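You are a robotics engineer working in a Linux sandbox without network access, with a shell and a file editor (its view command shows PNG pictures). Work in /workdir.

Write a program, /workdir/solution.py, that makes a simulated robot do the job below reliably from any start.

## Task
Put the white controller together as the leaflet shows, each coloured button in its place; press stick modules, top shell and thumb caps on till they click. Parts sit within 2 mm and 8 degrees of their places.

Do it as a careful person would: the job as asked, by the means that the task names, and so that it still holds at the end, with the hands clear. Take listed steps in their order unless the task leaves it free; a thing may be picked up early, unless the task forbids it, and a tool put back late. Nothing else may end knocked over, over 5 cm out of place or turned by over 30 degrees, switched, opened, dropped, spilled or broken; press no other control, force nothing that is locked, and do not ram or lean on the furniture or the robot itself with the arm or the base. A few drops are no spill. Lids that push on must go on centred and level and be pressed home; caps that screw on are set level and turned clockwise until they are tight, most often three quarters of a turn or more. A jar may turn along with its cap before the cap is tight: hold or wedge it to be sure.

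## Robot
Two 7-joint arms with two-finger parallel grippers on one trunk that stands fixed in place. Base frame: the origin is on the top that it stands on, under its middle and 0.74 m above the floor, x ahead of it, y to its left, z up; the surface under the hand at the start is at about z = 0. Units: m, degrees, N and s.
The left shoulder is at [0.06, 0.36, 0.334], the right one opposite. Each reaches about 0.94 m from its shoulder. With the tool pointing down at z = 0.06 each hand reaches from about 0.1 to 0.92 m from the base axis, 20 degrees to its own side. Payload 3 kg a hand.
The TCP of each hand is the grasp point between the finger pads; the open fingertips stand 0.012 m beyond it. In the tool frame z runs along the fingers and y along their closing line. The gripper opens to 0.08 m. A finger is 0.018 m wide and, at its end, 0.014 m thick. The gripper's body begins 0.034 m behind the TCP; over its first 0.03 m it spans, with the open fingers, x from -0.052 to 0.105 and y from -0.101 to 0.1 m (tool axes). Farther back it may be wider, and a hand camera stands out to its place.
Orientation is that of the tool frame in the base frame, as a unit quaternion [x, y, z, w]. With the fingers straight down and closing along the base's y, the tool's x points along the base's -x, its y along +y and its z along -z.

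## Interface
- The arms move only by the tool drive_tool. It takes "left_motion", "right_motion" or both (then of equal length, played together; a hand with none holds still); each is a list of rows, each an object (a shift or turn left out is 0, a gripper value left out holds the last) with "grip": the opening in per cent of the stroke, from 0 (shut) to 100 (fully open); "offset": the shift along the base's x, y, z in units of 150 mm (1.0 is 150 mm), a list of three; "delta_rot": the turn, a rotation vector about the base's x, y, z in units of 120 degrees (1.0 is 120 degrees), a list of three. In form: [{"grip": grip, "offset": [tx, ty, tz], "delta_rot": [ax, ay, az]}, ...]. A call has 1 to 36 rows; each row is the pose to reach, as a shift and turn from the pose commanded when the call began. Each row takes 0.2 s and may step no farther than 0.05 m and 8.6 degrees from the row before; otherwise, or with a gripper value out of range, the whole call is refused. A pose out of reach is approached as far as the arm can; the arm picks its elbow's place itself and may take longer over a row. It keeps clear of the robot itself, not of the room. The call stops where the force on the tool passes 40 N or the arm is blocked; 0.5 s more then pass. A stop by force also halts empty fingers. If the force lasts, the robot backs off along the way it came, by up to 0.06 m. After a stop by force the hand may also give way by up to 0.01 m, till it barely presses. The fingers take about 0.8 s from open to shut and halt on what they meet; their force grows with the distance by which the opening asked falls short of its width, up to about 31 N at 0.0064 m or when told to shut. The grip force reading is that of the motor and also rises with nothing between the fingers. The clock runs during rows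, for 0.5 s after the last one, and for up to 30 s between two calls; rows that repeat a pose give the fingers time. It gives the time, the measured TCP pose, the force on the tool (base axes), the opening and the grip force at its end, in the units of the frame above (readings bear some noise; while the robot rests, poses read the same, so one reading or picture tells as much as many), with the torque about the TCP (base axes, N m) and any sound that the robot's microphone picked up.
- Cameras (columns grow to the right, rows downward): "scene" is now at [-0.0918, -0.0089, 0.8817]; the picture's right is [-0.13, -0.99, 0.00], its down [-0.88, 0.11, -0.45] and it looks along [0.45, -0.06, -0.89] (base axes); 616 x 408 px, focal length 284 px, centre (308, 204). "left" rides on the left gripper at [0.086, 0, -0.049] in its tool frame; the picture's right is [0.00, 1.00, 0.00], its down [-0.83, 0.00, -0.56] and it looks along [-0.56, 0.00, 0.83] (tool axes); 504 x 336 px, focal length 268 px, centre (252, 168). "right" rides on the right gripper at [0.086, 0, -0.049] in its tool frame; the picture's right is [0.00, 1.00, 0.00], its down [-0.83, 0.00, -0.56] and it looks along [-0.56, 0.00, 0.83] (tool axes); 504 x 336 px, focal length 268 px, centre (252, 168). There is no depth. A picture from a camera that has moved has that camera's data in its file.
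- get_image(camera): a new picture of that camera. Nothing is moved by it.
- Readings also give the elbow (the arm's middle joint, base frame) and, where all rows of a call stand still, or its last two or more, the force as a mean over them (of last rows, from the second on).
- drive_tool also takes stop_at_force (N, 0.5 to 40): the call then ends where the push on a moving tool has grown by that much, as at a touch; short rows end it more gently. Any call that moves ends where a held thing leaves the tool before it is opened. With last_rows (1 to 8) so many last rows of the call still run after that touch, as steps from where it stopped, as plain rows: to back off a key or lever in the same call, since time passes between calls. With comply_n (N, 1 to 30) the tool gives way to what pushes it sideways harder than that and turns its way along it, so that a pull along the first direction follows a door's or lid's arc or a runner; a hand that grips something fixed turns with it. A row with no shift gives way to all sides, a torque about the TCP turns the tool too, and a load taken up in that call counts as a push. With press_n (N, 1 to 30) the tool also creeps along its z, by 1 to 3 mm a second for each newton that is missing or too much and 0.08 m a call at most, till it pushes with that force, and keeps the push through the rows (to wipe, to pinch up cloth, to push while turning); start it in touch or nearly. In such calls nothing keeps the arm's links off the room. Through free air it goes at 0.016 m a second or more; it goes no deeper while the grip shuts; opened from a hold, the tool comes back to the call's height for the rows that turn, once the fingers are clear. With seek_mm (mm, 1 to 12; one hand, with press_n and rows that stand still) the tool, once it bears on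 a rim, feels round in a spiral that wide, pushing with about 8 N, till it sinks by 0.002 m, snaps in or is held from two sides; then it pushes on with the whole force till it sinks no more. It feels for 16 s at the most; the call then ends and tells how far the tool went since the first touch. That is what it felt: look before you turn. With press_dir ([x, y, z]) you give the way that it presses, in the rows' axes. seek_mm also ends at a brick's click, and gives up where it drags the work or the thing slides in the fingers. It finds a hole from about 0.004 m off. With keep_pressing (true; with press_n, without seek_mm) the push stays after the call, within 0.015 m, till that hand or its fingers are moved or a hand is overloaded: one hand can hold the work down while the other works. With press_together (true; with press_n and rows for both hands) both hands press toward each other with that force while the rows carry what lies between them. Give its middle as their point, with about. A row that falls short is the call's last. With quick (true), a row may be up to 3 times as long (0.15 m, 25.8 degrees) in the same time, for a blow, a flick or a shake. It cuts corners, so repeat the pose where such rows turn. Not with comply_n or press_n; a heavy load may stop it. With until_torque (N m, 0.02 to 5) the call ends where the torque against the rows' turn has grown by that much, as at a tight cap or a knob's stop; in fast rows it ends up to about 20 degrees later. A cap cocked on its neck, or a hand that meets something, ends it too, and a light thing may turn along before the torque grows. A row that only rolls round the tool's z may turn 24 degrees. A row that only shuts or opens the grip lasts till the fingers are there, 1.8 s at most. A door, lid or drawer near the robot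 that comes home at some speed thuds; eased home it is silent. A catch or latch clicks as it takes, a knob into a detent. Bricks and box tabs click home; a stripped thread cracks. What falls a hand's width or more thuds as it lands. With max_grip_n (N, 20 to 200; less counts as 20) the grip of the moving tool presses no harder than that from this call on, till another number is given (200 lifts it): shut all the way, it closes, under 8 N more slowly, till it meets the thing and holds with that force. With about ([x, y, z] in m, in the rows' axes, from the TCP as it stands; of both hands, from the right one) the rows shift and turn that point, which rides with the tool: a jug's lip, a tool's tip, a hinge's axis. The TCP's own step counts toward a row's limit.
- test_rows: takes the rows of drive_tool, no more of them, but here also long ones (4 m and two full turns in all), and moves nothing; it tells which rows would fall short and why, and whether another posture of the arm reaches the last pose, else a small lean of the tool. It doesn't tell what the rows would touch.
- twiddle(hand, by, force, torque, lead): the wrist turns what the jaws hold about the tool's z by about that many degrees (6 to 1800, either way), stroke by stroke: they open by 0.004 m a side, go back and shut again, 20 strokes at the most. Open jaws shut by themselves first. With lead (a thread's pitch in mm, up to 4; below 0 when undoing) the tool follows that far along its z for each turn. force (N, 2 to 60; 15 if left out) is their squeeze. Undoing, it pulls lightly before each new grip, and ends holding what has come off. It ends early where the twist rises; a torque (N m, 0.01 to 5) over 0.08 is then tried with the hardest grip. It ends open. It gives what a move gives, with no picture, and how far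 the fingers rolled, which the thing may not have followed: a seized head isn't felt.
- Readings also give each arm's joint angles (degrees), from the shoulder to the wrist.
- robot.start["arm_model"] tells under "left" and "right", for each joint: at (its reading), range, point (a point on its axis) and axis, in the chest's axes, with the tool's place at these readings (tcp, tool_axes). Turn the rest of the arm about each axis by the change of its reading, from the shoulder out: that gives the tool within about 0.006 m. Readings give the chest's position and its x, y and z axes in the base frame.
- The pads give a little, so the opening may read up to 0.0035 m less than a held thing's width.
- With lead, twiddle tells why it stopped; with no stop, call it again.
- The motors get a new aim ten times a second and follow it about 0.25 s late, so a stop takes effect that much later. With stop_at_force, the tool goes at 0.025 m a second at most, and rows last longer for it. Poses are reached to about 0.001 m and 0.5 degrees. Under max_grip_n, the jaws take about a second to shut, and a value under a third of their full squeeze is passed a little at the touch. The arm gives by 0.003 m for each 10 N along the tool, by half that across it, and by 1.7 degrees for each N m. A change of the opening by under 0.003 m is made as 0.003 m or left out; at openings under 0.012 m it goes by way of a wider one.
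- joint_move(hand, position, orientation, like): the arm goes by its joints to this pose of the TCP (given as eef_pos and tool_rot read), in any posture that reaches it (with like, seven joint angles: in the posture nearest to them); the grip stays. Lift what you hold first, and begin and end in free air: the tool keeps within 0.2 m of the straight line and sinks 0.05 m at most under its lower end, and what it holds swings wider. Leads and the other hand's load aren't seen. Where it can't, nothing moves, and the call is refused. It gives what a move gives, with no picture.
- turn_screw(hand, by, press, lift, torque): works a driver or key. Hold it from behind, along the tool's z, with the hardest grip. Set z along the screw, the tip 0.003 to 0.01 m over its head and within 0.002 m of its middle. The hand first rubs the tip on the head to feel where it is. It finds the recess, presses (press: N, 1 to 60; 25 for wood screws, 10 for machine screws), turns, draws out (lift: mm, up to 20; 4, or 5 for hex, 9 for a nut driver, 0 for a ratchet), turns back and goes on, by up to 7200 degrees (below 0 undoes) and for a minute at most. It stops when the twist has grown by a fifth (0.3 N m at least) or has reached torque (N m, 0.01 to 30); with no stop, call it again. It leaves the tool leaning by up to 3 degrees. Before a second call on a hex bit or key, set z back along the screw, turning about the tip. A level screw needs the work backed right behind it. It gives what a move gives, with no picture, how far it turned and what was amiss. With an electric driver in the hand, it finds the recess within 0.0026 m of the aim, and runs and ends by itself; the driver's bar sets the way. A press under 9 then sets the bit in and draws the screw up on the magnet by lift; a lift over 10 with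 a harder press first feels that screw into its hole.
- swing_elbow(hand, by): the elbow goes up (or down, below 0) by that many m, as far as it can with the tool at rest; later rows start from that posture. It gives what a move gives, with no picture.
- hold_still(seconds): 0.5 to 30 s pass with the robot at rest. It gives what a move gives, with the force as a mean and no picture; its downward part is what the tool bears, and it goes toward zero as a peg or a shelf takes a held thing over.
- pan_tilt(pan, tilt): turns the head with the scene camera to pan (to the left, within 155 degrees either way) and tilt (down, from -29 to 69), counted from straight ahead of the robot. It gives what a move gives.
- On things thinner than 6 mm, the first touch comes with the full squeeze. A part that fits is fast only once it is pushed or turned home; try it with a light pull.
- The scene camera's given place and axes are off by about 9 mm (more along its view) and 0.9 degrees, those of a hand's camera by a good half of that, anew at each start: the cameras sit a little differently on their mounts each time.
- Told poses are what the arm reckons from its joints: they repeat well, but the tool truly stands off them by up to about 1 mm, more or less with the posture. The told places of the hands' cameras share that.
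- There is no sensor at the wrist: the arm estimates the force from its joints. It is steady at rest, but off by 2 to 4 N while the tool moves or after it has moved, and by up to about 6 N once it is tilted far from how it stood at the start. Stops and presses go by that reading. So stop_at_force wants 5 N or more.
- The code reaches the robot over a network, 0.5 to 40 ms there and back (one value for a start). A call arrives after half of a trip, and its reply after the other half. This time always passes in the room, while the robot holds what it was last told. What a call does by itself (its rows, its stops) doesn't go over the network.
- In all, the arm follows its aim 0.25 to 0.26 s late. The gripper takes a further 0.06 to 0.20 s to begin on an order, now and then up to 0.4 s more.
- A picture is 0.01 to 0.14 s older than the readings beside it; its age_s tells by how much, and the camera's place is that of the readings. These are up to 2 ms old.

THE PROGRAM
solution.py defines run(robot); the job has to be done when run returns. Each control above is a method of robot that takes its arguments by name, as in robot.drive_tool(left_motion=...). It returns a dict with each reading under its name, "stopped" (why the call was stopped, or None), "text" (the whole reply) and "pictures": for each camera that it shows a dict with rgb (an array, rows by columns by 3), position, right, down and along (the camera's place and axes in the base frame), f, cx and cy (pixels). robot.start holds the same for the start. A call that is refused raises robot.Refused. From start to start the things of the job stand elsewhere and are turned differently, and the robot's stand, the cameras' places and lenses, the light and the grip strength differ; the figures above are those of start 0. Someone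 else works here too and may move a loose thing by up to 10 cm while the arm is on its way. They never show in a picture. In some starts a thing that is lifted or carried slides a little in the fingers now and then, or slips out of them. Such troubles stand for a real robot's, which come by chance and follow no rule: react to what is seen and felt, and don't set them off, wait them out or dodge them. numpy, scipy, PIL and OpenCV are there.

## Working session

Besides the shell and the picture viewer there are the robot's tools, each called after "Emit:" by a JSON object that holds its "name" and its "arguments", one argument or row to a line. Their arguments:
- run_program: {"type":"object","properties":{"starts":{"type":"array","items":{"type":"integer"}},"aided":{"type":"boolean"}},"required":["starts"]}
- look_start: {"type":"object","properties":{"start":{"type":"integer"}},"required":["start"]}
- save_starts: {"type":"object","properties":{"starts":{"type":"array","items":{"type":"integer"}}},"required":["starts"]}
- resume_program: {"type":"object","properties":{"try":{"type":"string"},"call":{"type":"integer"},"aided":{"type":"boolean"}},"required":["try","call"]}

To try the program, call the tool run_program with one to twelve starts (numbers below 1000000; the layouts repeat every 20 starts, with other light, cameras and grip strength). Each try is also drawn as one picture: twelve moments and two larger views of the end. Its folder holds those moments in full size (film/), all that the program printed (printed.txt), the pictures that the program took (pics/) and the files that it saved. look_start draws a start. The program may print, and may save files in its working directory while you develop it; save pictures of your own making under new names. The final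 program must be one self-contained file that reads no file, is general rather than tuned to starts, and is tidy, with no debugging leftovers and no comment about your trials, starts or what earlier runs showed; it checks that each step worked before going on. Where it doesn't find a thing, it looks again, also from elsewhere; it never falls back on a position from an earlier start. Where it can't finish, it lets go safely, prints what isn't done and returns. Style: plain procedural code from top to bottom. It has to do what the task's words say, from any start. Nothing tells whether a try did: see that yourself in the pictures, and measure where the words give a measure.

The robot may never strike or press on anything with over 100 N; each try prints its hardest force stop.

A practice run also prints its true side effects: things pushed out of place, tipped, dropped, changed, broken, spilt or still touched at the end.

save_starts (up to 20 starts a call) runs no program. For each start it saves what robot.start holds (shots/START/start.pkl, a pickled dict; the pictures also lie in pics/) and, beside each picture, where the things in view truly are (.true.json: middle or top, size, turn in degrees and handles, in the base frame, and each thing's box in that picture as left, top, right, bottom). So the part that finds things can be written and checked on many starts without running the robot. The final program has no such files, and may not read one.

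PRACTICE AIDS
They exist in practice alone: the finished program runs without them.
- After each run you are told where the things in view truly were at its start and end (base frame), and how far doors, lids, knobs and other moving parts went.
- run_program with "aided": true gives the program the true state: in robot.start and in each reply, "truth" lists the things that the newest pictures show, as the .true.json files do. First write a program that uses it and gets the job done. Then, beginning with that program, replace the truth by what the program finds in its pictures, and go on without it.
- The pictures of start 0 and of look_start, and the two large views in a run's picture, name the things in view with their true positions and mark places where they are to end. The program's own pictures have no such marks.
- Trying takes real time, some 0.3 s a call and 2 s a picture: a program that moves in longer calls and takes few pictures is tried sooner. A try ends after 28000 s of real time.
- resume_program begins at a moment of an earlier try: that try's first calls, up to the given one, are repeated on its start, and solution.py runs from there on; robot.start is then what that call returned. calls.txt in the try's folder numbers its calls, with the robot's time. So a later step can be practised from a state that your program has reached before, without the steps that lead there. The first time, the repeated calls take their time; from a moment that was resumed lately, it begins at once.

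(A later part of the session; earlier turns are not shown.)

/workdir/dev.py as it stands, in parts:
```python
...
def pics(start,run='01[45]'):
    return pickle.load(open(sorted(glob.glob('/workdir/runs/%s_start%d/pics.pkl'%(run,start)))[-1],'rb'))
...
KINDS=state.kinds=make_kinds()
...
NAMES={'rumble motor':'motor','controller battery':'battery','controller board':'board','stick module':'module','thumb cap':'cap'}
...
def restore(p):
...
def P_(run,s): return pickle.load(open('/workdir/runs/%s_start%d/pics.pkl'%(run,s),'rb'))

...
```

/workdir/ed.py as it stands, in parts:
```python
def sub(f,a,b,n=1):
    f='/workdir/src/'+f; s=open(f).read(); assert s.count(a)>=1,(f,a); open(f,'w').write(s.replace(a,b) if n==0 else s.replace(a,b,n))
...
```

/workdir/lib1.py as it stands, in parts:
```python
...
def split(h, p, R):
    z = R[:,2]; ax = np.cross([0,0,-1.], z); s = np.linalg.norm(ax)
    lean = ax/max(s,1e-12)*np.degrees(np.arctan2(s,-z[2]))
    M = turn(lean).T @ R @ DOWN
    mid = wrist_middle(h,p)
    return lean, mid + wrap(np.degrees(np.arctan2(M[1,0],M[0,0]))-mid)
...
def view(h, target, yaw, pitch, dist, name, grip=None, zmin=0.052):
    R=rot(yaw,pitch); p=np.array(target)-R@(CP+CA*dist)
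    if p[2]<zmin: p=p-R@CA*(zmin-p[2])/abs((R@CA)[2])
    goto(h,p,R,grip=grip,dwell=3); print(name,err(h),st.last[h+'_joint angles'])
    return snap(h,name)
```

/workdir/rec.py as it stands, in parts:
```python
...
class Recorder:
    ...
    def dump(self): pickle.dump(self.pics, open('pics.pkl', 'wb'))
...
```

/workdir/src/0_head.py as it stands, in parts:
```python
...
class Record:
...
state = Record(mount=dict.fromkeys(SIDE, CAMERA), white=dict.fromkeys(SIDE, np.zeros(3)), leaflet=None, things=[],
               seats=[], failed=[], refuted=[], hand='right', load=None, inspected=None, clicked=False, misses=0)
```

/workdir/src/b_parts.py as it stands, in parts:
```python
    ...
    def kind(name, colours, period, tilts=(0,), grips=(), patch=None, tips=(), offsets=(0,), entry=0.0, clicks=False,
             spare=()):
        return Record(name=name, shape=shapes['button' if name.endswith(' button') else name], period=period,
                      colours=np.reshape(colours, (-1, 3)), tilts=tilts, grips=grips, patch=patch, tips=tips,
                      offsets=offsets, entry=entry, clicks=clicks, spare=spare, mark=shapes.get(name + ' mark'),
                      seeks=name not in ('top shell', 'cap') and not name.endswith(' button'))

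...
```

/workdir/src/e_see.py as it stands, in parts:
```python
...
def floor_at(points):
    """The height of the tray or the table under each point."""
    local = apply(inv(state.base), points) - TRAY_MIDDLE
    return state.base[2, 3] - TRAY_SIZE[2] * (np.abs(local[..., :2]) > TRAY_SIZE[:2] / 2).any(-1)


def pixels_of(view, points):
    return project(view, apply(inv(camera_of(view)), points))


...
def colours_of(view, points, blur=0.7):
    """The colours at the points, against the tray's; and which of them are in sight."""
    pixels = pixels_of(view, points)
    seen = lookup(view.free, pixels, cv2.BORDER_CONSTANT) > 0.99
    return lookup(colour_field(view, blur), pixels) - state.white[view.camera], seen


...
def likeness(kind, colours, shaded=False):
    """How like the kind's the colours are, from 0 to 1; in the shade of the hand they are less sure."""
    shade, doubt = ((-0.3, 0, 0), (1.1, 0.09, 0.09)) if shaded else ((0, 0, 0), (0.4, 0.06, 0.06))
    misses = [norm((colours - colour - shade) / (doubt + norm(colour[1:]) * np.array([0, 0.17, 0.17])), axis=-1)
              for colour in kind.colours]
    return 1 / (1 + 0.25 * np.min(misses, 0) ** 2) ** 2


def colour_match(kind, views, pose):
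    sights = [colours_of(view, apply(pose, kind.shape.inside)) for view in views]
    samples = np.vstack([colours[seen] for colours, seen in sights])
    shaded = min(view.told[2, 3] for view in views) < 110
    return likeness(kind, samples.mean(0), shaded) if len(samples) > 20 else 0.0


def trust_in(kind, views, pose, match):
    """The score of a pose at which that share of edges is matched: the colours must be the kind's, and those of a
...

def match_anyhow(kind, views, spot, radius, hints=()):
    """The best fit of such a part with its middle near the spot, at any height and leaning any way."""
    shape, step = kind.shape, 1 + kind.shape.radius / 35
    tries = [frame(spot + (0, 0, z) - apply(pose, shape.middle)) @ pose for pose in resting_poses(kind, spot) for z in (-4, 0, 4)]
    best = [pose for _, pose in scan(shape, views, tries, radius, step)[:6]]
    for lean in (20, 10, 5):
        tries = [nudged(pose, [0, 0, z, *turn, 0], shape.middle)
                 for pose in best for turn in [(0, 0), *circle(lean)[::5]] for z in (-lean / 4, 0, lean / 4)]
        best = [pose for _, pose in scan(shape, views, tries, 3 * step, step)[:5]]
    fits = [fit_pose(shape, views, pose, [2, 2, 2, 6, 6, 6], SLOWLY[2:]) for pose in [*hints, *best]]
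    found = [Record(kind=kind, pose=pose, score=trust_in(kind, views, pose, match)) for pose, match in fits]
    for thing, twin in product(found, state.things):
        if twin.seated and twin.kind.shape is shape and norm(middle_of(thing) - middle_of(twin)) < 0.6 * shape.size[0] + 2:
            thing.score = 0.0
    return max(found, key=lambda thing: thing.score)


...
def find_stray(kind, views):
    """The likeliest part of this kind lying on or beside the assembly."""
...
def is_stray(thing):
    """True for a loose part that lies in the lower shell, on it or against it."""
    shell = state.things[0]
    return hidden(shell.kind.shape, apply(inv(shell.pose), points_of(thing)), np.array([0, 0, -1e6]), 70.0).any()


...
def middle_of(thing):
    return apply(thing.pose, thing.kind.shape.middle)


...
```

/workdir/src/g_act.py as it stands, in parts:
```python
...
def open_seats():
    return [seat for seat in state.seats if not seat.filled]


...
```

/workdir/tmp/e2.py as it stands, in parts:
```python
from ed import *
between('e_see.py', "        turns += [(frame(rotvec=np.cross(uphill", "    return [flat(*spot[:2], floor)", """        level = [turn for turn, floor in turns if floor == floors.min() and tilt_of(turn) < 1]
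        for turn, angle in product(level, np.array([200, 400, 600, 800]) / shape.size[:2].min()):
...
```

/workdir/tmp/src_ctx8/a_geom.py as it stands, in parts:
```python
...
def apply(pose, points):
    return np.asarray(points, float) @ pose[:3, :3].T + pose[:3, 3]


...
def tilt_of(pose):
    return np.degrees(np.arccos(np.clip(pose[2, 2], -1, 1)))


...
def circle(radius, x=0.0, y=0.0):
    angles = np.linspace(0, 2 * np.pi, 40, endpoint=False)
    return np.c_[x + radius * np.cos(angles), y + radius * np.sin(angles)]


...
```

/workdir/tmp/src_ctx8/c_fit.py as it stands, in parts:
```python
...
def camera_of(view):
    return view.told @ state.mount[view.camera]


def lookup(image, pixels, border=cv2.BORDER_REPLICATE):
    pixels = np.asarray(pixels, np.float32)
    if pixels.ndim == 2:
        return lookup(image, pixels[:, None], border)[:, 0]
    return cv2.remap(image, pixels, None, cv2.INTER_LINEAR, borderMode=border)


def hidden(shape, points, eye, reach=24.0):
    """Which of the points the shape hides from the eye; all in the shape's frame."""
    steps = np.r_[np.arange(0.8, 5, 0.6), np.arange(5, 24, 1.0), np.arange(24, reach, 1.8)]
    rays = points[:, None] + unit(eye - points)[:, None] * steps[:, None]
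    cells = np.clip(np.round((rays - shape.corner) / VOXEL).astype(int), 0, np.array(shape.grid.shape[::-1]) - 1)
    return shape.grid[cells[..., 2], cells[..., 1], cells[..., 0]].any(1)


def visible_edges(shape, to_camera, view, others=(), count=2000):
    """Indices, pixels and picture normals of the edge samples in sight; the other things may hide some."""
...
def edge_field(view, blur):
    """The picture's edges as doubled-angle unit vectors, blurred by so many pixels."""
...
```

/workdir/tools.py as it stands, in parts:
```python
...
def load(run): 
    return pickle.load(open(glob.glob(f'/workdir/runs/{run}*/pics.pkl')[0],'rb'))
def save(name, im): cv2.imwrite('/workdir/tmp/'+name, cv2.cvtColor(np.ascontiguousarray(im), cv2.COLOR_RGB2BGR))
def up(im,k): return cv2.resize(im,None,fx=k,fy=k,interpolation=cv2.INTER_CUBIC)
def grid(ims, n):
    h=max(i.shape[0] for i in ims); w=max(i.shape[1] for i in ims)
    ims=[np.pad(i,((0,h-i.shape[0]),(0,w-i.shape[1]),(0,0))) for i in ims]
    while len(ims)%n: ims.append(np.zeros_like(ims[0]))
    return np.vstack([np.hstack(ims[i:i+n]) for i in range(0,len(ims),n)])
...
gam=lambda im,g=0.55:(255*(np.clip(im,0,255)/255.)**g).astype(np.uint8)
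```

```bash
cd /workdir && cp -r src tmp/src_ctx9 && cat ed.py && python - <<'E'
from ed import *
sub('e_see.py','''    sights = [colours_of(view, apply(pose, kind.shape.inside)) for view in views]
    samples = np.vstack([colours[seen] for colours, seen in sights])
    shaded = min(view.told[2, 3] for view in views) < 110
    return likeness(kind, samples.mean(0), shaded) if len(samples) > 20 else 0.0
''','''    """How like the kind's the colours at that pose are; less for a part that is partly out of sight in all the views."""
    colours, seen = map(np.array, zip(*(colours_of(view, apply(pose, kind.shape.inside)) for view in views)))
    shaded = min(view.told[2, 3] for view in views) < 110
    return likeness(kind, colours[seen].mean(0), shaded) * min(1, seen.any(0).mean() / 0.7) ** 2 if seen.any() else 0.0
''')
sub('e_see.py','''    found = [Record(kind=kind, pose=pose, score=trust_in(kind, views, pose, match)) for pose, match in fits]
    for thing, twin in product(found, state.things):''','''    found = [Record(kind=kind, pose=pose, score=trust_in(kind, views, pose, match) * could_rest(shape, pose))
             for pose, match in fits]
    state.tries = found  #dev
    for thing, twin in product(found, state.things):''')
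sub('e_see.py','''def match_anyhow(''','''def under(thing, points):
    """Which of the points lie in or under the thing."""
    local = inv(thing.pose)
    return hidden(thing.kind.shape, apply(local, points), 1e6 * local[:3, 2], 70.0)


def could_rest(shape, pose):
    """How well a part could rest at this pose, from 0 to 1: it neither sinks into the assembly nor floats above it."""
    def buried(points):
        return np.any([points[:, 2] < floor_at(points), *(under(thing, points) for thing in state.things if thing.seated)], 0)

    touches = buried(apply(pose, shape.sparse) - (0, 0, 4)).any()
    return (1 - buried(apply(pose, shape.inside)).mean()) ** 2 * (1 if touches else 0.5)


def match_anyhow(''')
E
cat > t41.py <<'E'
from dev import *
import sys
for a in sys.argv[1:]:
  run,s,ks=a.split(':'); P=P_(run,int(s)); C=[p for p in P if p['name']=='close']
  for k in map(int,ks.split(',')):
    V=[restore(p) for p in C[3*k:3*k+3]]; seat=open_seats()[0]; kind=seat.kind
    state.things=[t for t in state.things if t.seated]
    T=[t for p in C[3*k:3*k+3] for t in p['truth'] if NAMES.get(t['name'],t['name'])==kind.name and not any(o.kind is kind and norm(middle_of(o)-1000*np.array(t['centre']))<5 for o in state.things)]
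    T=min(T,key=lambda t:norm(1000*np.array(t['centre'])-state.base[:3,3]),default=None)
    print(a,k,C[3*k]['call'],kind.name,'truth',T and (np.round(1000*np.array(T['centre'])),T['tilt']))
    for some in (V,V[:2],V[1:]):
        t0=time.time(); f=find_stray(kind,some)
        print('    ',middle_of(f),'tilt %.0f score %.2f rest %.2f'%(tilt_of(f.pose),f.score,could_rest(kind.shape,f.pose)),'%.0fs'%(time.time()-t0))
E
for s in 18 35 36 10; do python - $s <<'E'
import pickle,sys
P=pickle.load(open('/workdir/runs/029_start%s/pics.pkl'%sys.argv[1],'rb')); print(sys.argv[1],[(k,p['call']) for k,p in enumerate([p for p in P if p['name']=='close'][::3])])
E
done
```

```text
def sub(f,a,b,n=1):
    f='/workdir/src/'+f; s=open(f).read(); assert s.count(a)>=1,(f,a); open(f,'w').write(s.replace(a,b) if n==0 else s.replace(a,b,n))
def between(f,a,b,new):
    f='/workdir/src/'+f; s=open(f).read(); i=s.index(a); j=s.index(b,i) if b else len(s); open(f,'w').write(s[:i]+new+s[j:])
18 [(0, 207), (1, 238), (2, 273), (3, 308), (4, 343), (5, 378), (6, 534), (7, 565), (8, 617), (9, 648), (10, 683), (11, 722), (12, 762), (13, 797), (14, 828), (15, 868), (16, 921)]
35 [(0, 137), (1, 185), (2, 263), (3, 318), (4, 371), (5, 420), (6, 539), (7, 570), (8, 605), (9, 642), (10, 677), (11, 714), (12, 751), (13, 793), (14, 830), (15, 865), (16, 902)]
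36 [(0, 136), (1, 187), (2, 345), (3, 395), (4, 432), (5, 467), (6, 504), (7, 539), (8, 576), (9, 611), (10, 648), (11, 683), (12, 720), (13, 755)]
10 [(0, 134), (1, 199), (2, 296), (3, 376), (4, 425), (5, 544), (6, 575), (7, 610), (8, 643), (9, 678), (10, 711), (11, 746), (12, 783), (13, 923), (14, 971), (15, 1104), (16, 1173), (17, 1319), (18, 1417)]
```

```bash
cd /workdir && (python t41.py 029:18:6,7,8,9,10,11 029:36:3,4,5,6 > tmp/a.txt & python t41.py 029:35:6,7,8,9,10 029:10:5,7,9,10 031:58:7,8 > tmp/b.txt; wait); cat tmp/a.txt tmp/b.txt
```

```text
029:18:6,7,8,9,10,11 6 534 direction pad truth (array([258.,  78.,  31.]), 40)
     [289.49 -46.75  23.18] tilt 143 score 0.25 rest 0.98 11s
     [250.79  23.4   21.33] tilt 117 score 0.37 rest 1.00 6s
     [251.72  79.2   20.93] tilt 147 score 0.29 rest 0.77 7s
029:18:6,7,8,9,10,11 7 565 direction pad truth (array([258.,  78.,  31.]), 40)
     [297.63 106.02  19.39] tilt 63 score 0.20 rest 0.90 9s
     [253.11  80.45  17.96] tilt 155 score 0.18 rest 0.68 6s
     [246.64  71.62  19.88] tilt 121 score 0.27 rest 0.83 7s
029:18:6,7,8,9,10,11 8 617 direction pad truth (array([258.,  78.,  31.]), 40)
     [252.54  78.06  19.81] tilt 155 score 0.26 rest 0.74 11s
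     [251.68  22.95  19.17] tilt 116 score 0.36 rest 0.98 7s
     [250.26  71.5   26.53] tilt 90 score 0.38 rest 0.93 6s
029:18:6,7,8,9,10,11 9 648 direction pad truth (array([258.,  78.,  31.]), 40)
     [298.  105.6  20.7] tilt 62 score 0.18 rest 0.90 11s
     [253.99  79.85  19.43] tilt 156 score 0.22 rest 0.79 8s
     [250.21  70.99  25.08] tilt 120 score 0.26 rest 0.90 6s
029:18:6,7,8,9,10,11 10 683 direction pad truth (array([258.,  78.,  31.]), 40)
     [251.74  78.73  21.8 ] tilt 148 score 0.28 rest 0.77 12s
     [251.16  23.1   24.52] tilt 117 score 0.33 rest 1.00 6s
     [251.45  79.    21.9 ] tilt 145 score 0.32 rest 0.81 6s
029:18:6,7,8,9,10,11 11 722 direction pad truth (array([259.,  79.,  29.]), 51)
     [289.48 -50.75  17.85] tilt 152 score 0.26 rest 1.00 11s
     [258.14  79.97  25.06] tilt 161 score 0.30 rest 0.98 8s
     [258.05  90.12  23.62] tilt 151 score 0.27 rest 0.95 7s
029:36:3,4,5,6 3 395 module truth (array([286.,  56.,  15.]), 90)
     [295.92  59.04  14.05] tilt 86 score 0.31 rest 0.86 13s
     [357.21 124.66  25.99] tilt 31 score 0.16 rest 1.00 16s
     [356.06 136.19  10.2 ] tilt 119 score 0.15 rest 0.72 7s
029:36:3,4,5,6 4 432 module truth (array([286.,  55.,  15.]), 90)
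     [288.46 -54.89  20.84] tilt 32 score 0.26 rest 1.00 17s
     [286.23  55.28  15.68] tilt 90 score 0.60 rest 1.00 9s
     [288.32 -55.19  20.45] tilt 32 score 0.29 rest 1.00 10s
029:36:3,4,5,6 5 467 module truth (array([287.,  56.,  15.]), 90)
     [291.07  59.53  13.46] tilt 118 score 0.35 rest 0.95 13s
     [378.69 118.01  16.47] tilt 117 score 0.36 rest 1.00 10s
     [355.56 138.21   9.93] tilt 120 score 0.18 rest 0.70 9s
029:36:3,4,5,6 6 504 module truth (array([287.,  56.,  15.]), 90)
     [304.6  -43.64  34.66] tilt 32 score 0.27 rest 1.00 10s
     [296.35 -50.22  28.67] tilt 104 score 0.23 rest 1.00 5s
     [288.53 -55.25  20.06] tilt 33 score 0.29 rest 1.00 6s
029:35:6,7,8,9,10 6 539 module truth (array([308., -20.,  19.]), 133)
     [303.05 -14.94  26.22] tilt 40 score 0.40 rest 1.00 10s
     [303.37 -15.05  25.32] tilt 31 score 0.37 rest 1.00 6s
     [303.43 -15.17  27.24] tilt 36 score 0.48 rest 1.00 5s
029:35:6,7,8,9,10 7 570 module truth (array([308., -20.,  19.]), 133)
     [310.06 -14.63  21.53] tilt 99 score 0.34 rest 1.00 9s
     [303.48 -15.98  23.76] tilt 22 score 0.36 rest 1.00 6s
     [297.95 -12.41  28.89] tilt 87 score 0.41 rest 1.00 6s
029:35:6,7,8,9,10 8 605 module truth (array([309., -19.,  24.]), 71)
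     [387.04 132.77  11.2 ] tilt 118 score 0.35 rest 0.93 9s
     [379.89 127.    16.36] tilt 61 score 0.30 rest 0.86 5s
     [306.43 -18.51  23.71] tilt 86 score 0.55 rest 0.98 6s
029:35:6,7,8,9,10 9 642 module truth (array([308., -20.,  22.]), 83)
     [370.44 115.9   18.86] tilt 117 score 0.29 rest 1.00 9s
     [314.07  43.19  50.86] tilt 91 score 0.23 rest 0.50 6s
     [286.86 -58.49  19.23] tilt 32 score 0.24 rest 0.98 6s
029:35:6,7,8,9,10 10 677 module truth (array([309., -20.,  22.]), 82)
     [354.46 140.16  22.48] tilt 39 score 0.24 rest 1.00 12s
     [356.12 141.35  20.48] tilt 39 score 0.29 rest 1.00 5s
     [379.41 129.34  13.92] tilt 118 score 0.36 rest 1.00 6s
029:10:5,7,9,10 5 544 module truth (array([291.,  11.,  15.]), 90)
     [290.51  10.49  14.85] tilt 89 score 0.46 rest 0.93 10s
     [375.33 133.68  21.21] tilt 34 score 0.30 rest 1.00 7s
     [290.47  10.54  14.64] tilt 89 score 0.47 rest 0.93 6s
029:10:5,7,9,10 7 610 module truth (array([289.,  11.,  15.]), 90)
     [364.31 126.06  17.47] tilt 37 score 0.16 rest 0.93 9s
     [380.93 127.07  16.15] tilt 60 score 0.28 rest 0.86 11s
     [228.27 -45.91  15.3 ] tilt 33 score 0.14 rest 0.86 7s
029:10:5,7,9,10 9 678 module truth (array([283.,  17.,  15.]), 90)
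     [307.37 -45.42  34.81] tilt 30 score 0.19 rest 1.00 15s
     [378.48 129.88  10.85] tilt 60 score 0.12 rest 0.36 8s
     [367.71 127.39  17.56] tilt 33 score 0.12 rest 0.83 15s
029:10:5,7,9,10 10 711 module truth (array([283.,  17.,  15.]), 90)
     [283.03  16.91  15.  ] tilt 89 score 0.52 rest 0.95 11s
     [312.22  44.42  43.01] tilt 95 score 0.46 rest 1.00 9s
     [282.99  16.88  14.94] tilt 89 score 0.53 rest 0.95 10s
031:58:7,8 7 541 module truth (array([243., -93.,  15.]), 90)
     [339.04 132.41  12.67] tilt 117 score 0.33 rest 0.98 10s
     [332.77 128.06  15.6 ] tilt 61 score 0.25 rest 0.79 6s
     [333.9  143.16  25.86] tilt 36 score 0.19 rest 1.00 6s
031:58:7,8 8 576 module truth (array([243., -93.,  15.]), 90)
     [236.71 -55.63  18.98] tilt 31 score 0.23 rest 0.98 8s
     [240.96 -59.51  15.85] tilt 115 score 0.24 rest 1.00 5s
     [235.27 -61.69  12.68] tilt 32 score 0.09 rest 0.38 6s
```

```bash
cd /workdir && cat > t42.py <<'E'
from dev import *
import sys,os
cases=[]
for d in sorted(glob.glob('runs/02[689]_start*')+glob.glob('runs/031_start*')):
    if not os.path.exists(d+'/pics.pkl'): continue
    P=pickle.load(open(d+'/pics.pkl','rb')); C=[p for p in P if p['name']=='close']; last=None
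    for k in range(len(C)//3):
        ps=C[3*k:3*k+3]
        try: V=[restore(p) for p in ps]
        except Exception as e: print(d,e); break
        if not open_seats(): continue
        kind=open_seats()[0].kind; seated=[t for t in state.things if t.seated]
        T=[t for p in ps for t in p['truth'] or [] if NAMES.get(t['name'],t['name'])==kind.name and not any(o.kind is kind and norm(middle_of(o)-1000*np.array(t['centre']))<5 for o in seated)]
        T=[t for t in T if (lambda u:abs(u[0])<105 and -100<u[1]<52)(apply(inv(seated[0].pose),1000*np.array(t['centre'])))]
        if not T: continue
        key=(kind.name,tuple(np.round(np.array(T[0]['centre'])*200)))
        n=sum(c['key']==key and c['dir']==d for c in cases)
        if n<2: cases.append(dict(dir=d,k=k,key=key,kind=kind.name,truth=T[0],ps=ps))
pickle.dump(cases,open('tmp/strays.pkl','wb'))
import collections; print(len(cases),collections.Counter(c['kind'] for c in cases))
E
python t42.py
```

```text
115 Counter({'motor': 28, 'battery': 19, 'cap': 15, 'module': 13, 'board': 12, 'direction pad': 8, 'button pad': 5, 'purple button': 4, 'orange button': 4, 'teal button': 4, 'top shell': 2, 'yellow button': 1})
```

```bash
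cd /workdir && cat > t43.py <<'E'
from dev import *
import sys
cases=pickle.load(open('tmp/strays.pkl','rb')); part=int(sys.argv[1]); only=sys.argv[2:] 
for i,c in enumerate(cases):
    if i%2!=part and part<2 or only and not any(o in c['kind'] or o==str(i) for o in only): continue
    V=[restore(p) for p in c['ps']]; kind=KINDS[c['kind']]; T=1000*np.array(c['truth']['centre'])
    state.things=[t for t in state.things if t.seated or t.kind is not kind and not is_stray(t)]
    t0=time.time(); f=find_stray(kind,V); dt=time.time()-t0
    d=norm(state.spots-T,axis=1); ok=norm(middle_of(f)-T)<4.5 and abs(tilt_of(f.pose)-c['truth']['tilt'])<15
    out='%3d %s %d %-13s uvz %s t%d | %s %.2f d%.0f t%.0f | spot #%d d%.0f'%(i,c['dir'][5:],c['k'],c['kind'],np.round(apply(inv(state.things[0].pose),T)),c['truth']['tilt'],'ok ' if ok else 'BAD',f.score,norm(middle_of(f)-T),tilt_of(f.pose),d.argmin(),d.min())
    if not ok:
        g=match_anyhow(kind,V,T,3); out+=' | at truth %.2f d%.0f t%.0f'%(g.score,norm(middle_of(g)-T),tilt_of(g.pose))
    print(out,'%.0fs'%dt,flush=True)
E
(python t43.py 0 > tmp/a.txt & python t43.py 1 > tmp/b.txt; wait); sort -n tmp/a.txt tmp/b.txt > tmp/base.txt; grep -c ok tmp/base.txt; grep BAD tmp/base.txt; awk '/ ok /' tmp/base.txt | awk -F'|' '{split($2,a," "); if (a[2]<0.4) print}'
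```

```text
Still running in the background as job /tmp/bash_jobs.1000/0c3d8149f975 (pid 12780).
```

```bash
cat /tmp/bash_jobs.1000/0c3d8149f975/stdout | cut -c1-170
```

```text
87
 10 028_start12 8 cap           uvz [ 14. -13.  41.] t22 | BAD 0.30 d69 t80 | spot #0 d4 | at truth 0.29 d0 t22 7s
 19 028_start15 4 motor         uvz [ 55. -49.  17.] t68 | BAD 0.40 d5 t23 | spot #0 d7 | at truth 0.56 d1 t67 28s
 22 028_start15 8 motor         uvz [ 55. -51.  17.] t65 | BAD 0.28 d7 t168 | spot #0 d9 | at truth 0.59 d1 t64 22s
 24 028_start15 12 motor         uvz [ 54. -50.  17.] t64 | BAD 0.44 d6 t165 | spot #0 d9 | at truth 0.59 d2 t63 23s
 26 028_start16 3 cap           uvz [-21. -37.   9.] t16 | BAD 0.22 d29 t79 | spot #0 d20 | at truth 0.34 d1 t24 6s
 31 028_start17 5 button pad    uvz [43.  3. 19.] t0 | BAD 0.39 d2 t171 | spot #1 d1 | at truth 0.53 d1 t0 10s
 32 028_start17 6 button pad    uvz [42.  5. 19.] t0 | BAD 0.23 d42 t151 | spot #2 d43 | at truth 0.56 d0 t0 9s
 33 028_start17 7 button pad    uvz [43.  4. 19.] t0 | BAD 0.21 d65 t155 | spot #2 d42 | at truth 0.56 d0 t0 10s
 34 028_start17 10 button pad    uvz [ 80. -14.  12.] t32 | BAD 0.39 d3 t157 | spot #1 d4 | at truth 0.39 d3 t157 9s
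 35 028_start17 12 yellow button uvz [ 3. 22. 24.] t0 | BAD 0.46 d2 t175 | spot #0 d7 | at truth 0.46 d2 t4 5s
 43 028_start4 2 board         uvz [ 3. 49.  8.] t16 | BAD 0.27 d31 t16 | spot #0 d40 | at truth 0.64 d0 t16 11s
 49 029_start1 3 button pad    uvz [74. 19. 12.] t39 | BAD 0.53 d1 t150 | spot #1 d7 | at truth 0.53 d1 t150 11s
 56 029_start10 9 module        uvz [ 13. -55.   8.] t90 | BAD 0.19 d70 t30 | spot #2 d73 | at truth 0.46 d0 t89 9s
 58 029_start10 11 module        uvz [ 11. -55.   8.] t90 | BAD 0.19 d151 t34 | spot #4 d74 | at truth 0.44 d1 t88 9s
 64 029_start11 0 battery       uvz [-81. -10.  15.] t155 | BAD 0.72 d1 t25 | spot #0 d3 | at truth 0.72 d1 t25 11s
 66 029_start18 0 board         uvz [26. 33. 13.] t33 | BAD 0.09 d41 t15 | spot #1 d45 | at truth 0.47 d1 t33 10s
 68 029_start18 6 direction pad uvz [-48. -31.  24.] t40 | BAD 0.25 d129 t143 | spot #0 d29 | at truth 0.28 d11 t148 8s
 69 029_start18 7 direction pad uvz [-49. -30.  24.] t40 | BAD 0.20 d50 t63 | spot #1 d2 | at truth 0.18 d13 t152 9s
 82 029_start23 2 motor         uvz [ 55. -88.  10.] t90 | BAD 0.16 d191 t154 | spot #0 d41 | at truth 0.50 d1 t90 24s
 86 029_start35 6 module        uvz [ 49. -30.  12.] t133 | BAD 0.40 d10 t40 | spot #3 d9 | at truth 0.57 d1 t126 10s
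 87 029_start35 7 module        uvz [ 49. -29.  12.] t133 | BAD 0.34 d6 t99 | spot #0 d8 | at truth 0.60 d1 t131 10s
 88 029_start35 8 module        uvz [ 48. -28.  17.] t71 | BAD 0.35 d171 t118 | spot #4 d52 | at truth 0.61 d1 t70 10s
 90 029_start36 2 module        uvz [-26. -52.   8.] t90 | BAD 0.25 d110 t32 | spot #5 d75 | at truth 0.61 d1 t90 10s
 91 029_start36 3 module        uvz [-26. -52.   8.] t90 | BAD 0.31 d10 t86 | spot #5 d11 | at truth 0.42 d2 t92 9s
 98 029_start7 10 top shell     uvz [-104.   35.   20.] t7 | BAD 0.02 d105 t9 | spot #0 d63 | at truth 0.56 d0 t7 24s
105 029_start9 6 board         uvz [-27.  32.  13.] t32 | BAD 0.18 d12 t33 | spot #0 d42 | at truth 0.61 d1 t33 12s
110 031_start58 1 battery       uvz [  2. -39.  12.] t37 | BAD 0.45 d5 t20 | spot #0 d9 | at truth 0.64 d0 t37 10s
114 031_start58 6 motor         uvz [79. 29. 12.] t0 | BAD 0.38 d2 t16 | spot #0 d9 | at truth 0.40 d3 t20 21s
  9 028_start12 7 cap           uvz [ 13. -11.  41.] t29 | ok  0.29 d1 t29 | spot #0 d2 8s
 65 029_start11 4 cap           uvz [-16. -12.  40.] t0 | ok  0.32 d0 t1 | spot #0 d3 7s
 70 029_start18 15 direction pad uvz [-60. -26.  18.] t70 | ok  0.31 d1 t68 | spot #1 d5 8s
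108 029_start9 15 cap           uvz [-15. -13.  40.] t0 | ok  0.33 d1 t0 | spot #0 d6 7s
```

```bash
cd /workdir && cat > t44.py <<'E'
from dev import *
import sys
cases=pickle.load(open('tmp/strays.pkl','rb')); ims=[]
for i in map(int,sys.argv[1:]):
    c=cases[i]; V=[restore(p) for p in c['ps']]; kind=KINDS[c['kind']]; T=1000*np.array(c['truth']['centre'])
    for v in V:
        px=pixels_of(v,T[None])[0]; im=np.pad(gam(v.rgb,0.6),((80,80),(80,80),(0,0))); x,y=px.round().astype(int)+80
        im=up(im[y-55:y+55,x-55:x+55],3)[::-1,::-1].copy(); cv2.putText(im,str(i),(5,20),0,0.6,(255,255,0),2); ims.append(im)
save('v.png',grid(ims,6))
E
python t44.py 56 88 90 68 32 26 86 22
```

```text
(no output)
```

View /workdir/tmp/v.png

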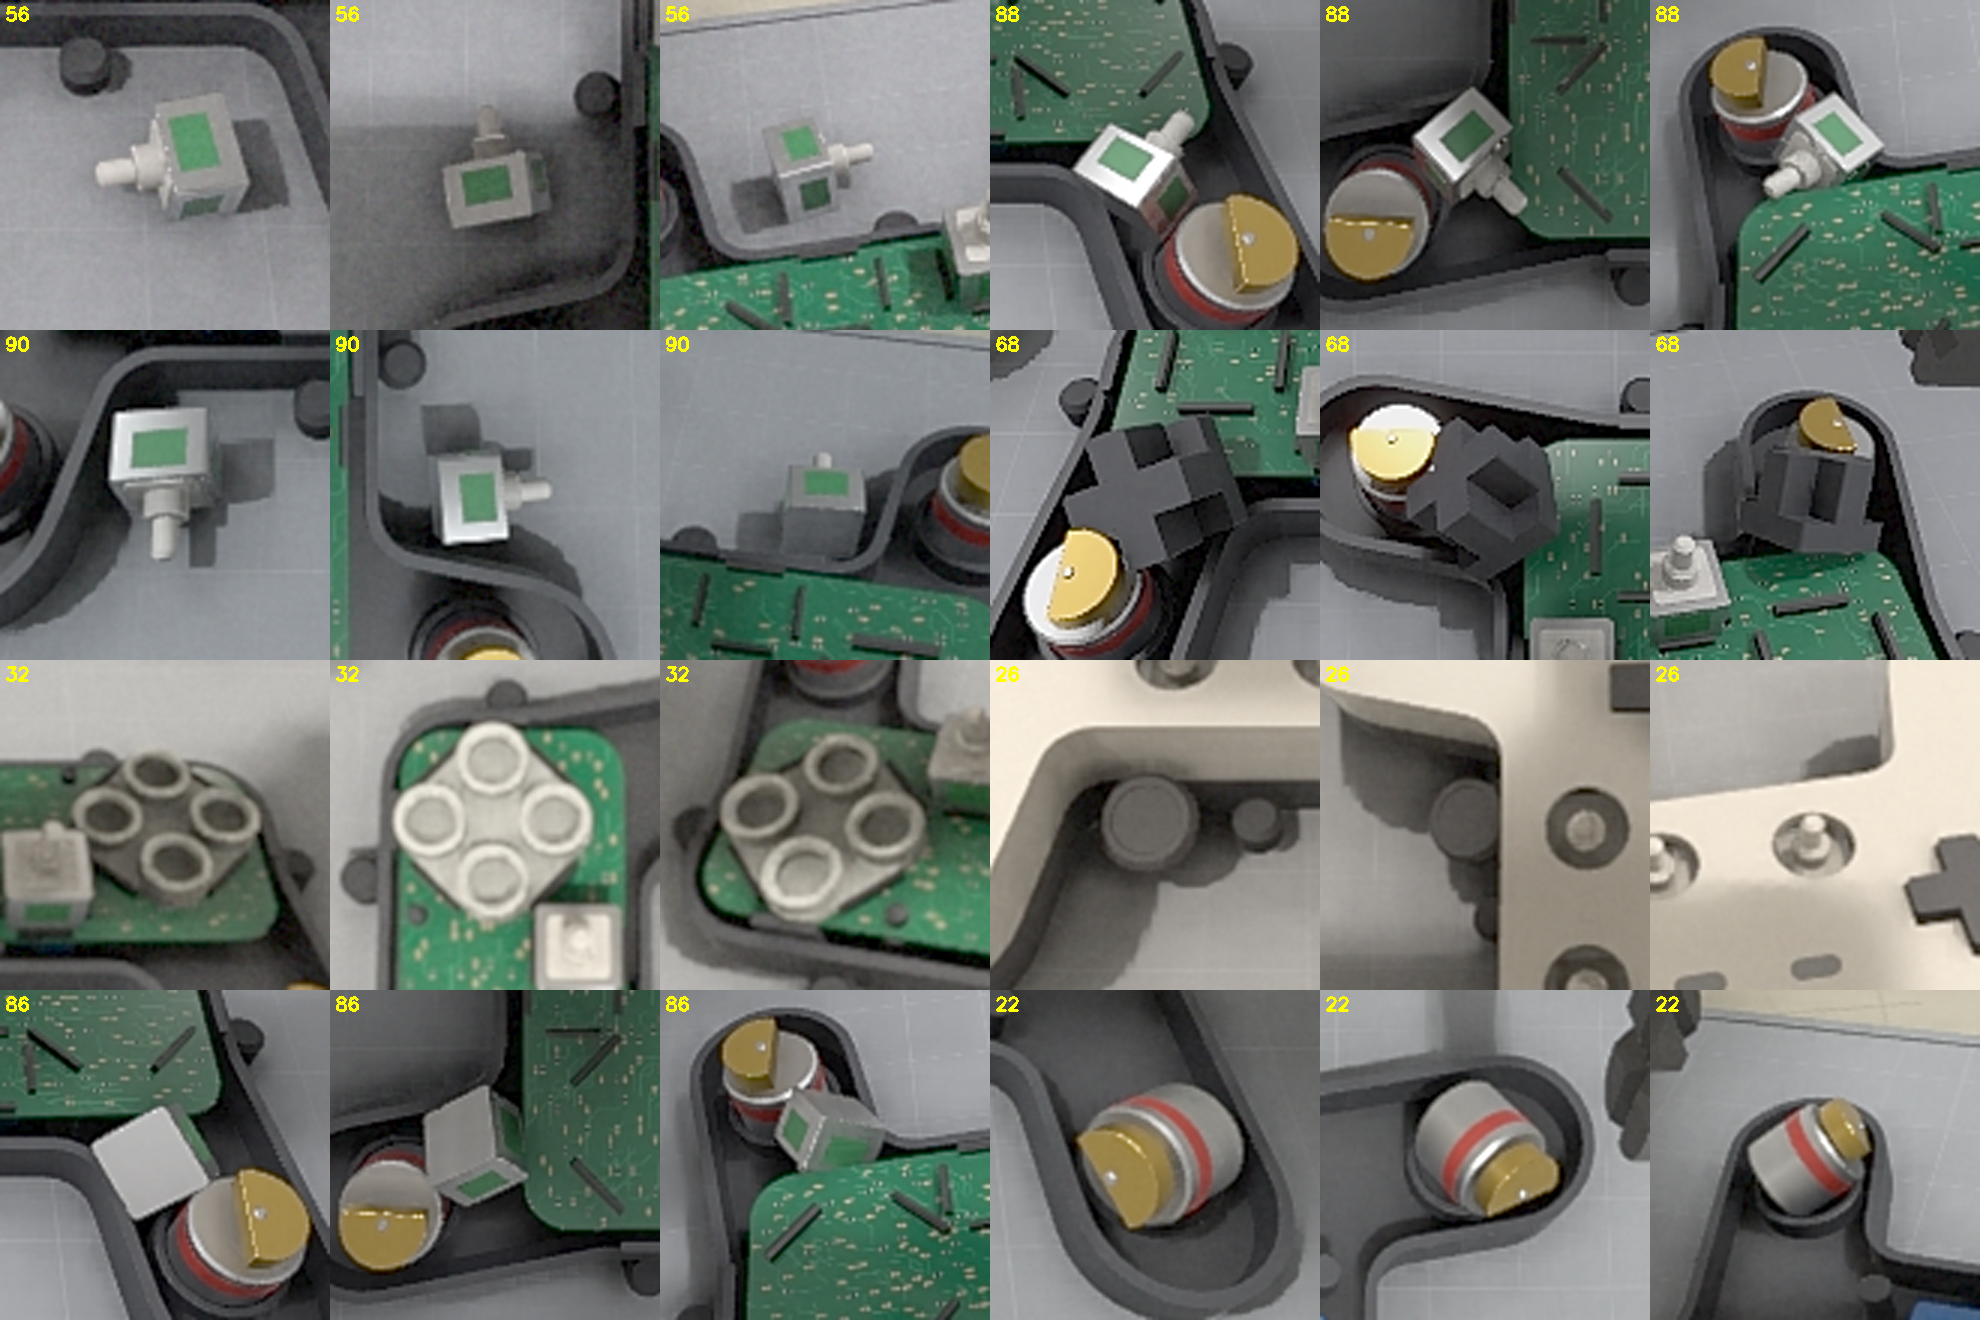

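```bash
cd /workdir && cat > t45.py <<'E'
from dev import *
import sys
cases=pickle.load(open('tmp/strays.pkl','rb'))
def fresh_edges(view,sig):
    field=norm(edge_field(view,0.5),axis=2)
    for thing in state.things:
        for pixel in visible_edges(thing.kind.shape, inv(camera_of(view)) @ thing.pose, view)[1]:
            cv2.circle(field, pixel.round().astype(int).tolist(), 3, 0, -1)
    return cv2.GaussianBlur(field,(0,0),sig)
data=[]
for i,c in enumerate(cases):
    V=[restore(p) for p in c['ps']]; kind=KINDS[c['kind']]; T=1000*np.array(c['truth']['centre'])
    state.things=[t for t in state.things if t.seated or t.kind is not kind and not is_stray(t)]
    cells = apply(state.things[0].pose, np.moveaxis(np.mgrid[-110:111:2, -104:57:2, 3:46:2], 0, -1)); fc=cells.reshape(len(cells),-1,3)
    D={}
    for blur in (1.5,4):
        sights=[colours_of(v,fc,blur) for v in V]
        D['L%g'%blur]=np.array([np.where(seen,likeness(kind,col,True),np.nan) for col,seen in sights],np.float16).reshape(3,*cells.shape[:3])
    for sig in (4,8):
        D['E%g'%sig]=np.array([lookup(fresh_edges(v,sig),pixels_of(v,fc)) for v in V],np.float16).reshape(3,*cells.shape[:3])
    D['under']=np.any([under(t,cells[::2,::2,::2].reshape(-1,3)) for t in state.things],0).reshape(cells[::2,::2,::2].shape[:3])
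    D['T']=apply(inv(state.things[0].pose),T); D['kind']=c['kind']; D['twins']=[apply(inv(state.things[0].pose),middle_of(t)) for t in state.things if t.seated and t.kind is kind]
    data.append(D)
pickle.dump(data,open('tmp/spots.pkl','wb'))
E
time python t45.py; ls -la tmp/spots.pkl
```

```text
-rw-r--r-- 1 agent agent 548878007 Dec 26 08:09 tmp/spots.pkl
real	3m0.565s
user	2m41.326s
sys	0m15.897s
```

```bash
cd /workdir && cat > t46.py <<'E'
from dev import *
data=pickle.load(open('tmp/spots.pkl','rb'))
cells=np.moveaxis(np.mgrid[-110:111:2, -104:57:2, 3:46:2], 0, -1)
def ev(name,f):
    ranks=[];bad=[]
    for i,D in enumerate(data):
        kind=KINDS[D['kind']]
        if kind.shape.radius>40: continue
        G={k:np.nan_to_num(D[k].astype(np.float32),nan=0.3) for k in ('L1.5','L4','E4','E8')}
        G['U']=np.kron(D['under'],np.ones((2,2,2)))[:111,:81,:22]
        mask=np.ones(cells.shape[:3],np.float32)
        for t in D['twins']: mask[norm(cells-t,axis=3)<kind.shape.size.max()/2]=0
        blobs,size=f(G,kind,mask)
        peaks=(blobs==ndimage.maximum_filter(blobs,size))&(blobs>0); spots=cells[peaks][np.argsort(-blobs[peaks])[:30]]
        near=np.flatnonzero((norm((spots-D['T'])[:,:2],axis=1)<5+0.4*kind.shape.radius)&(abs(spots-D['T'])[:,2]<9)); r=near[0] if len(near) else 99
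        ranks.append(r)
        if r>=4: bad.append('%d%s:%d'%(i,D['kind'][:3],r))
    ranks=np.array(ranks); print(name,[(ranks<k).sum() for k in (1,2,4,6,10,30)],len(ranks),' '.join(bad),flush=True)
def dog(a,kind,k=0.5):
    s=np.minimum(kind.shape.size[0]/7,(6,6,2)); return ndimage.gaussian_filter(a,s)-k*ndimage.gaussian_filter(a,2*s),4*s+1
if __name__=='__main__':
    ev('base',lambda G,k,m:dog(G['L1.5'].prod(0)*m,k))
    ev('L*E4',lambda G,k,m:dog((G['L1.5']*G['E4']).prod(0)*m,k))
    ev('sqrt',lambda G,k,m:dog((G['L1.5']*G['E4']).prod(0)**.5*m,k))
    ev('cbrt',lambda G,k,m:dog((G['L1.5']*G['E4']).prod(0)**.33*m,k))
    ev('cbrtU',lambda G,k,m:dog((G['L1.5']*G['E4']).prod(0)**.33*m*(1-G['U']),k))
    ev('L4E8 cbrtU',lambda G,k,m:dog((G['L4']*G['E8']).prod(0)**.33*m*(1-G['U']),k))
    ev('L1.5E8 .5U',lambda G,k,m:dog((G['L1.5']*G['E8']).prod(0)**.5*m*(1-G['U']),k))
    ev('L^.5 U',lambda G,k,m:dog((G['L1.5']).prod(0)**.5*m*(1-G['U']),k))
E
time python t46.py
```

```text
base [np.int64(55), np.int64(70), np.int64(84), np.int64(89), np.int64(93), np.int64(93)] 101 26cap:99 27cap:99 32but:5 33but:7 54mod:4 56mod:8 58mod:7 68dir:99 75mot:99 76mot:4 77mot:99 78mot:4 82mot:99 88mod:7 90mod:99 91mod:99 94dir:4
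L*E4 [np.int64(55), np.int64(57), np.int64(59), np.int64(64), np.int64(69), np.int64(79)] 101 8cap:99 9cap:15 10cap:99 12mot:99 14mod:21 15mot:99 17mot:99 18mot:99 19mot:28 20mot:27 22mot:99 23mot:99 24mot:27 25mot:23 26cap:99 27cap:99 28cap:4 29cap:99 33but:99 38cap:17 46cap:12 47cap:7 48dir:8 50tea:13 64bat:99 65cap:99 68dir:99 69dir:99 70dir:99 77mot:99 79dir:6 81mot:5 84mot:5 86mod:99 87mod:99 88mod:20 89mot:99 93mod:7 94dir:4 95tea:5 97ora:9 108cap:99
sqrt [np.int64(55), np.int64(58), np.int64(59), np.int64(62), np.int64(67), np.int64(77)] 101 5pur:15 8cap:99 9cap:15 10cap:99 12mot:99 14mod:25 15mot:99 18mot:99 19mot:99 20mot:99 22mot:99 23mot:99 24mot:99 25mot:99 26cap:99 27cap:99 28cap:4 29cap:99 36pur:7 38cap:20 46cap:13 47cap:12 48dir:8 50tea:16 65cap:99 68dir:99 69dir:99 70dir:99 77mot:99 79dir:7 81mot:12 84mot:6 86mod:99 87mod:99 88mod:22 89mot:99 93mod:7 94dir:4 95tea:5 97ora:12 104mot:99 108cap:99
cbrt [np.int64(54), np.int64(57), np.int64(57), np.int64(62), np.int64(67), np.int64(76)] 101 5pur:20 8cap:99 9cap:16 10cap:99 12mot:4 14mod:23 15mot:99 18mot:99 19mot:99 20mot:99 21mot:4 22mot:99 23mot:99 24mot:99 25mot:99 26cap:99 27cap:99 28cap:5 29cap:99 36pur:7 38cap:18 46cap:13 47cap:13 48dir:9 50tea:15 64bat:99 65cap:99 68dir:99 69dir:99 70dir:99 77mot:99 79dir:8 81mot:99 84mot:9 86mod:99 87mod:99 88mod:23 89mot:99 93mod:7 94dir:4 95tea:5 97ora:12 104mot:99 108cap:99
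cbrtU [np.int64(54), np.int64(55), np.int64(58), np.int64(61), np.int64(66), np.int64(76)] 101 5pur:20 8cap:99 9cap:15 10cap:99 12mot:4 14mod:19 15mot:99 18mot:99 19mot:99 20mot:99 22mot:99 23mot:99 24mot:99 25mot:99 26cap:99 27cap:99 28cap:5 29cap:99 36pur:6 38cap:17 46cap:13 47cap:13 48dir:9 50tea:28 64bat:99 65cap:99 68dir:99 69dir:99 70dir:99 77mot:99 79dir:8 81mot:99 84mot:10 86mod:99 87mod:99 88mod:23 89mot:99 93mod:8 94dir:4 95tea:6 97ora:11 104mot:99 108cap:99
L4E8 cbrtU [np.int64(57), np.int64(58), np.int64(64), np.int64(67), np.int64(77), np.int64(84)] 101 8cap:99 9cap:8 10cap:99 14mod:8 15mot:99 17mot:99 18mot:99 19mot:19 20mot:99 22mot:99 23mot:99 24mot:99 25mot:99 26cap:99 27cap:99 28cap:4 29cap:99 38cap:9 46cap:7 47cap:7 48dir:9 50tea:29 64bat:99 65cap:20 68dir:99 69dir:99 70dir:7 79dir:6 84mot:4 86mod:20 87mod:26 88mod:12 89mot:4 93mod:6 95tea:14 97ora:6 108cap:99
L1.5E8 .5U [np.int64(56), np.int64(62), np.int64(63), np.int64(66), np.int64(74), np.int64(86)] 101 8cap:99 9cap:9 10cap:99 14mod:11 15mot:99 18mot:18 19mot:27 20mot:29 22mot:28 23mot:99 24mot:99 25mot:99 26cap:99 27cap:99 28cap:4 29cap:99 38cap:10 46cap:7 47cap:7 48dir:8 50tea:99 64bat:99 65cap:22 68dir:99 69dir:99 70dir:7 79dir:5 81mot:6 84mot:6 86mod:99 87mod:27 88mod:18 89mot:99 93mod:8 94dir:4 95tea:21 97ora:10 108cap:17
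L^.5 U [np.int64(54), np.int64(71), np.int64(81), np.int64(83), np.int64(89), np.int64(92)] 101 26cap:99 27cap:99 32but:8 33but:9 54mod:7 56mod:11 57mod:4 58mod:10 59mod:6 74mot:99 75mot:99 77mot:99 78mot:99 81mot:6 82mot:19 83mot:5 88mod:7 89mot:99 90mod:99 91mod:99
real	0m25.487s
user	0m25.144s
sys	0m0.491s
```

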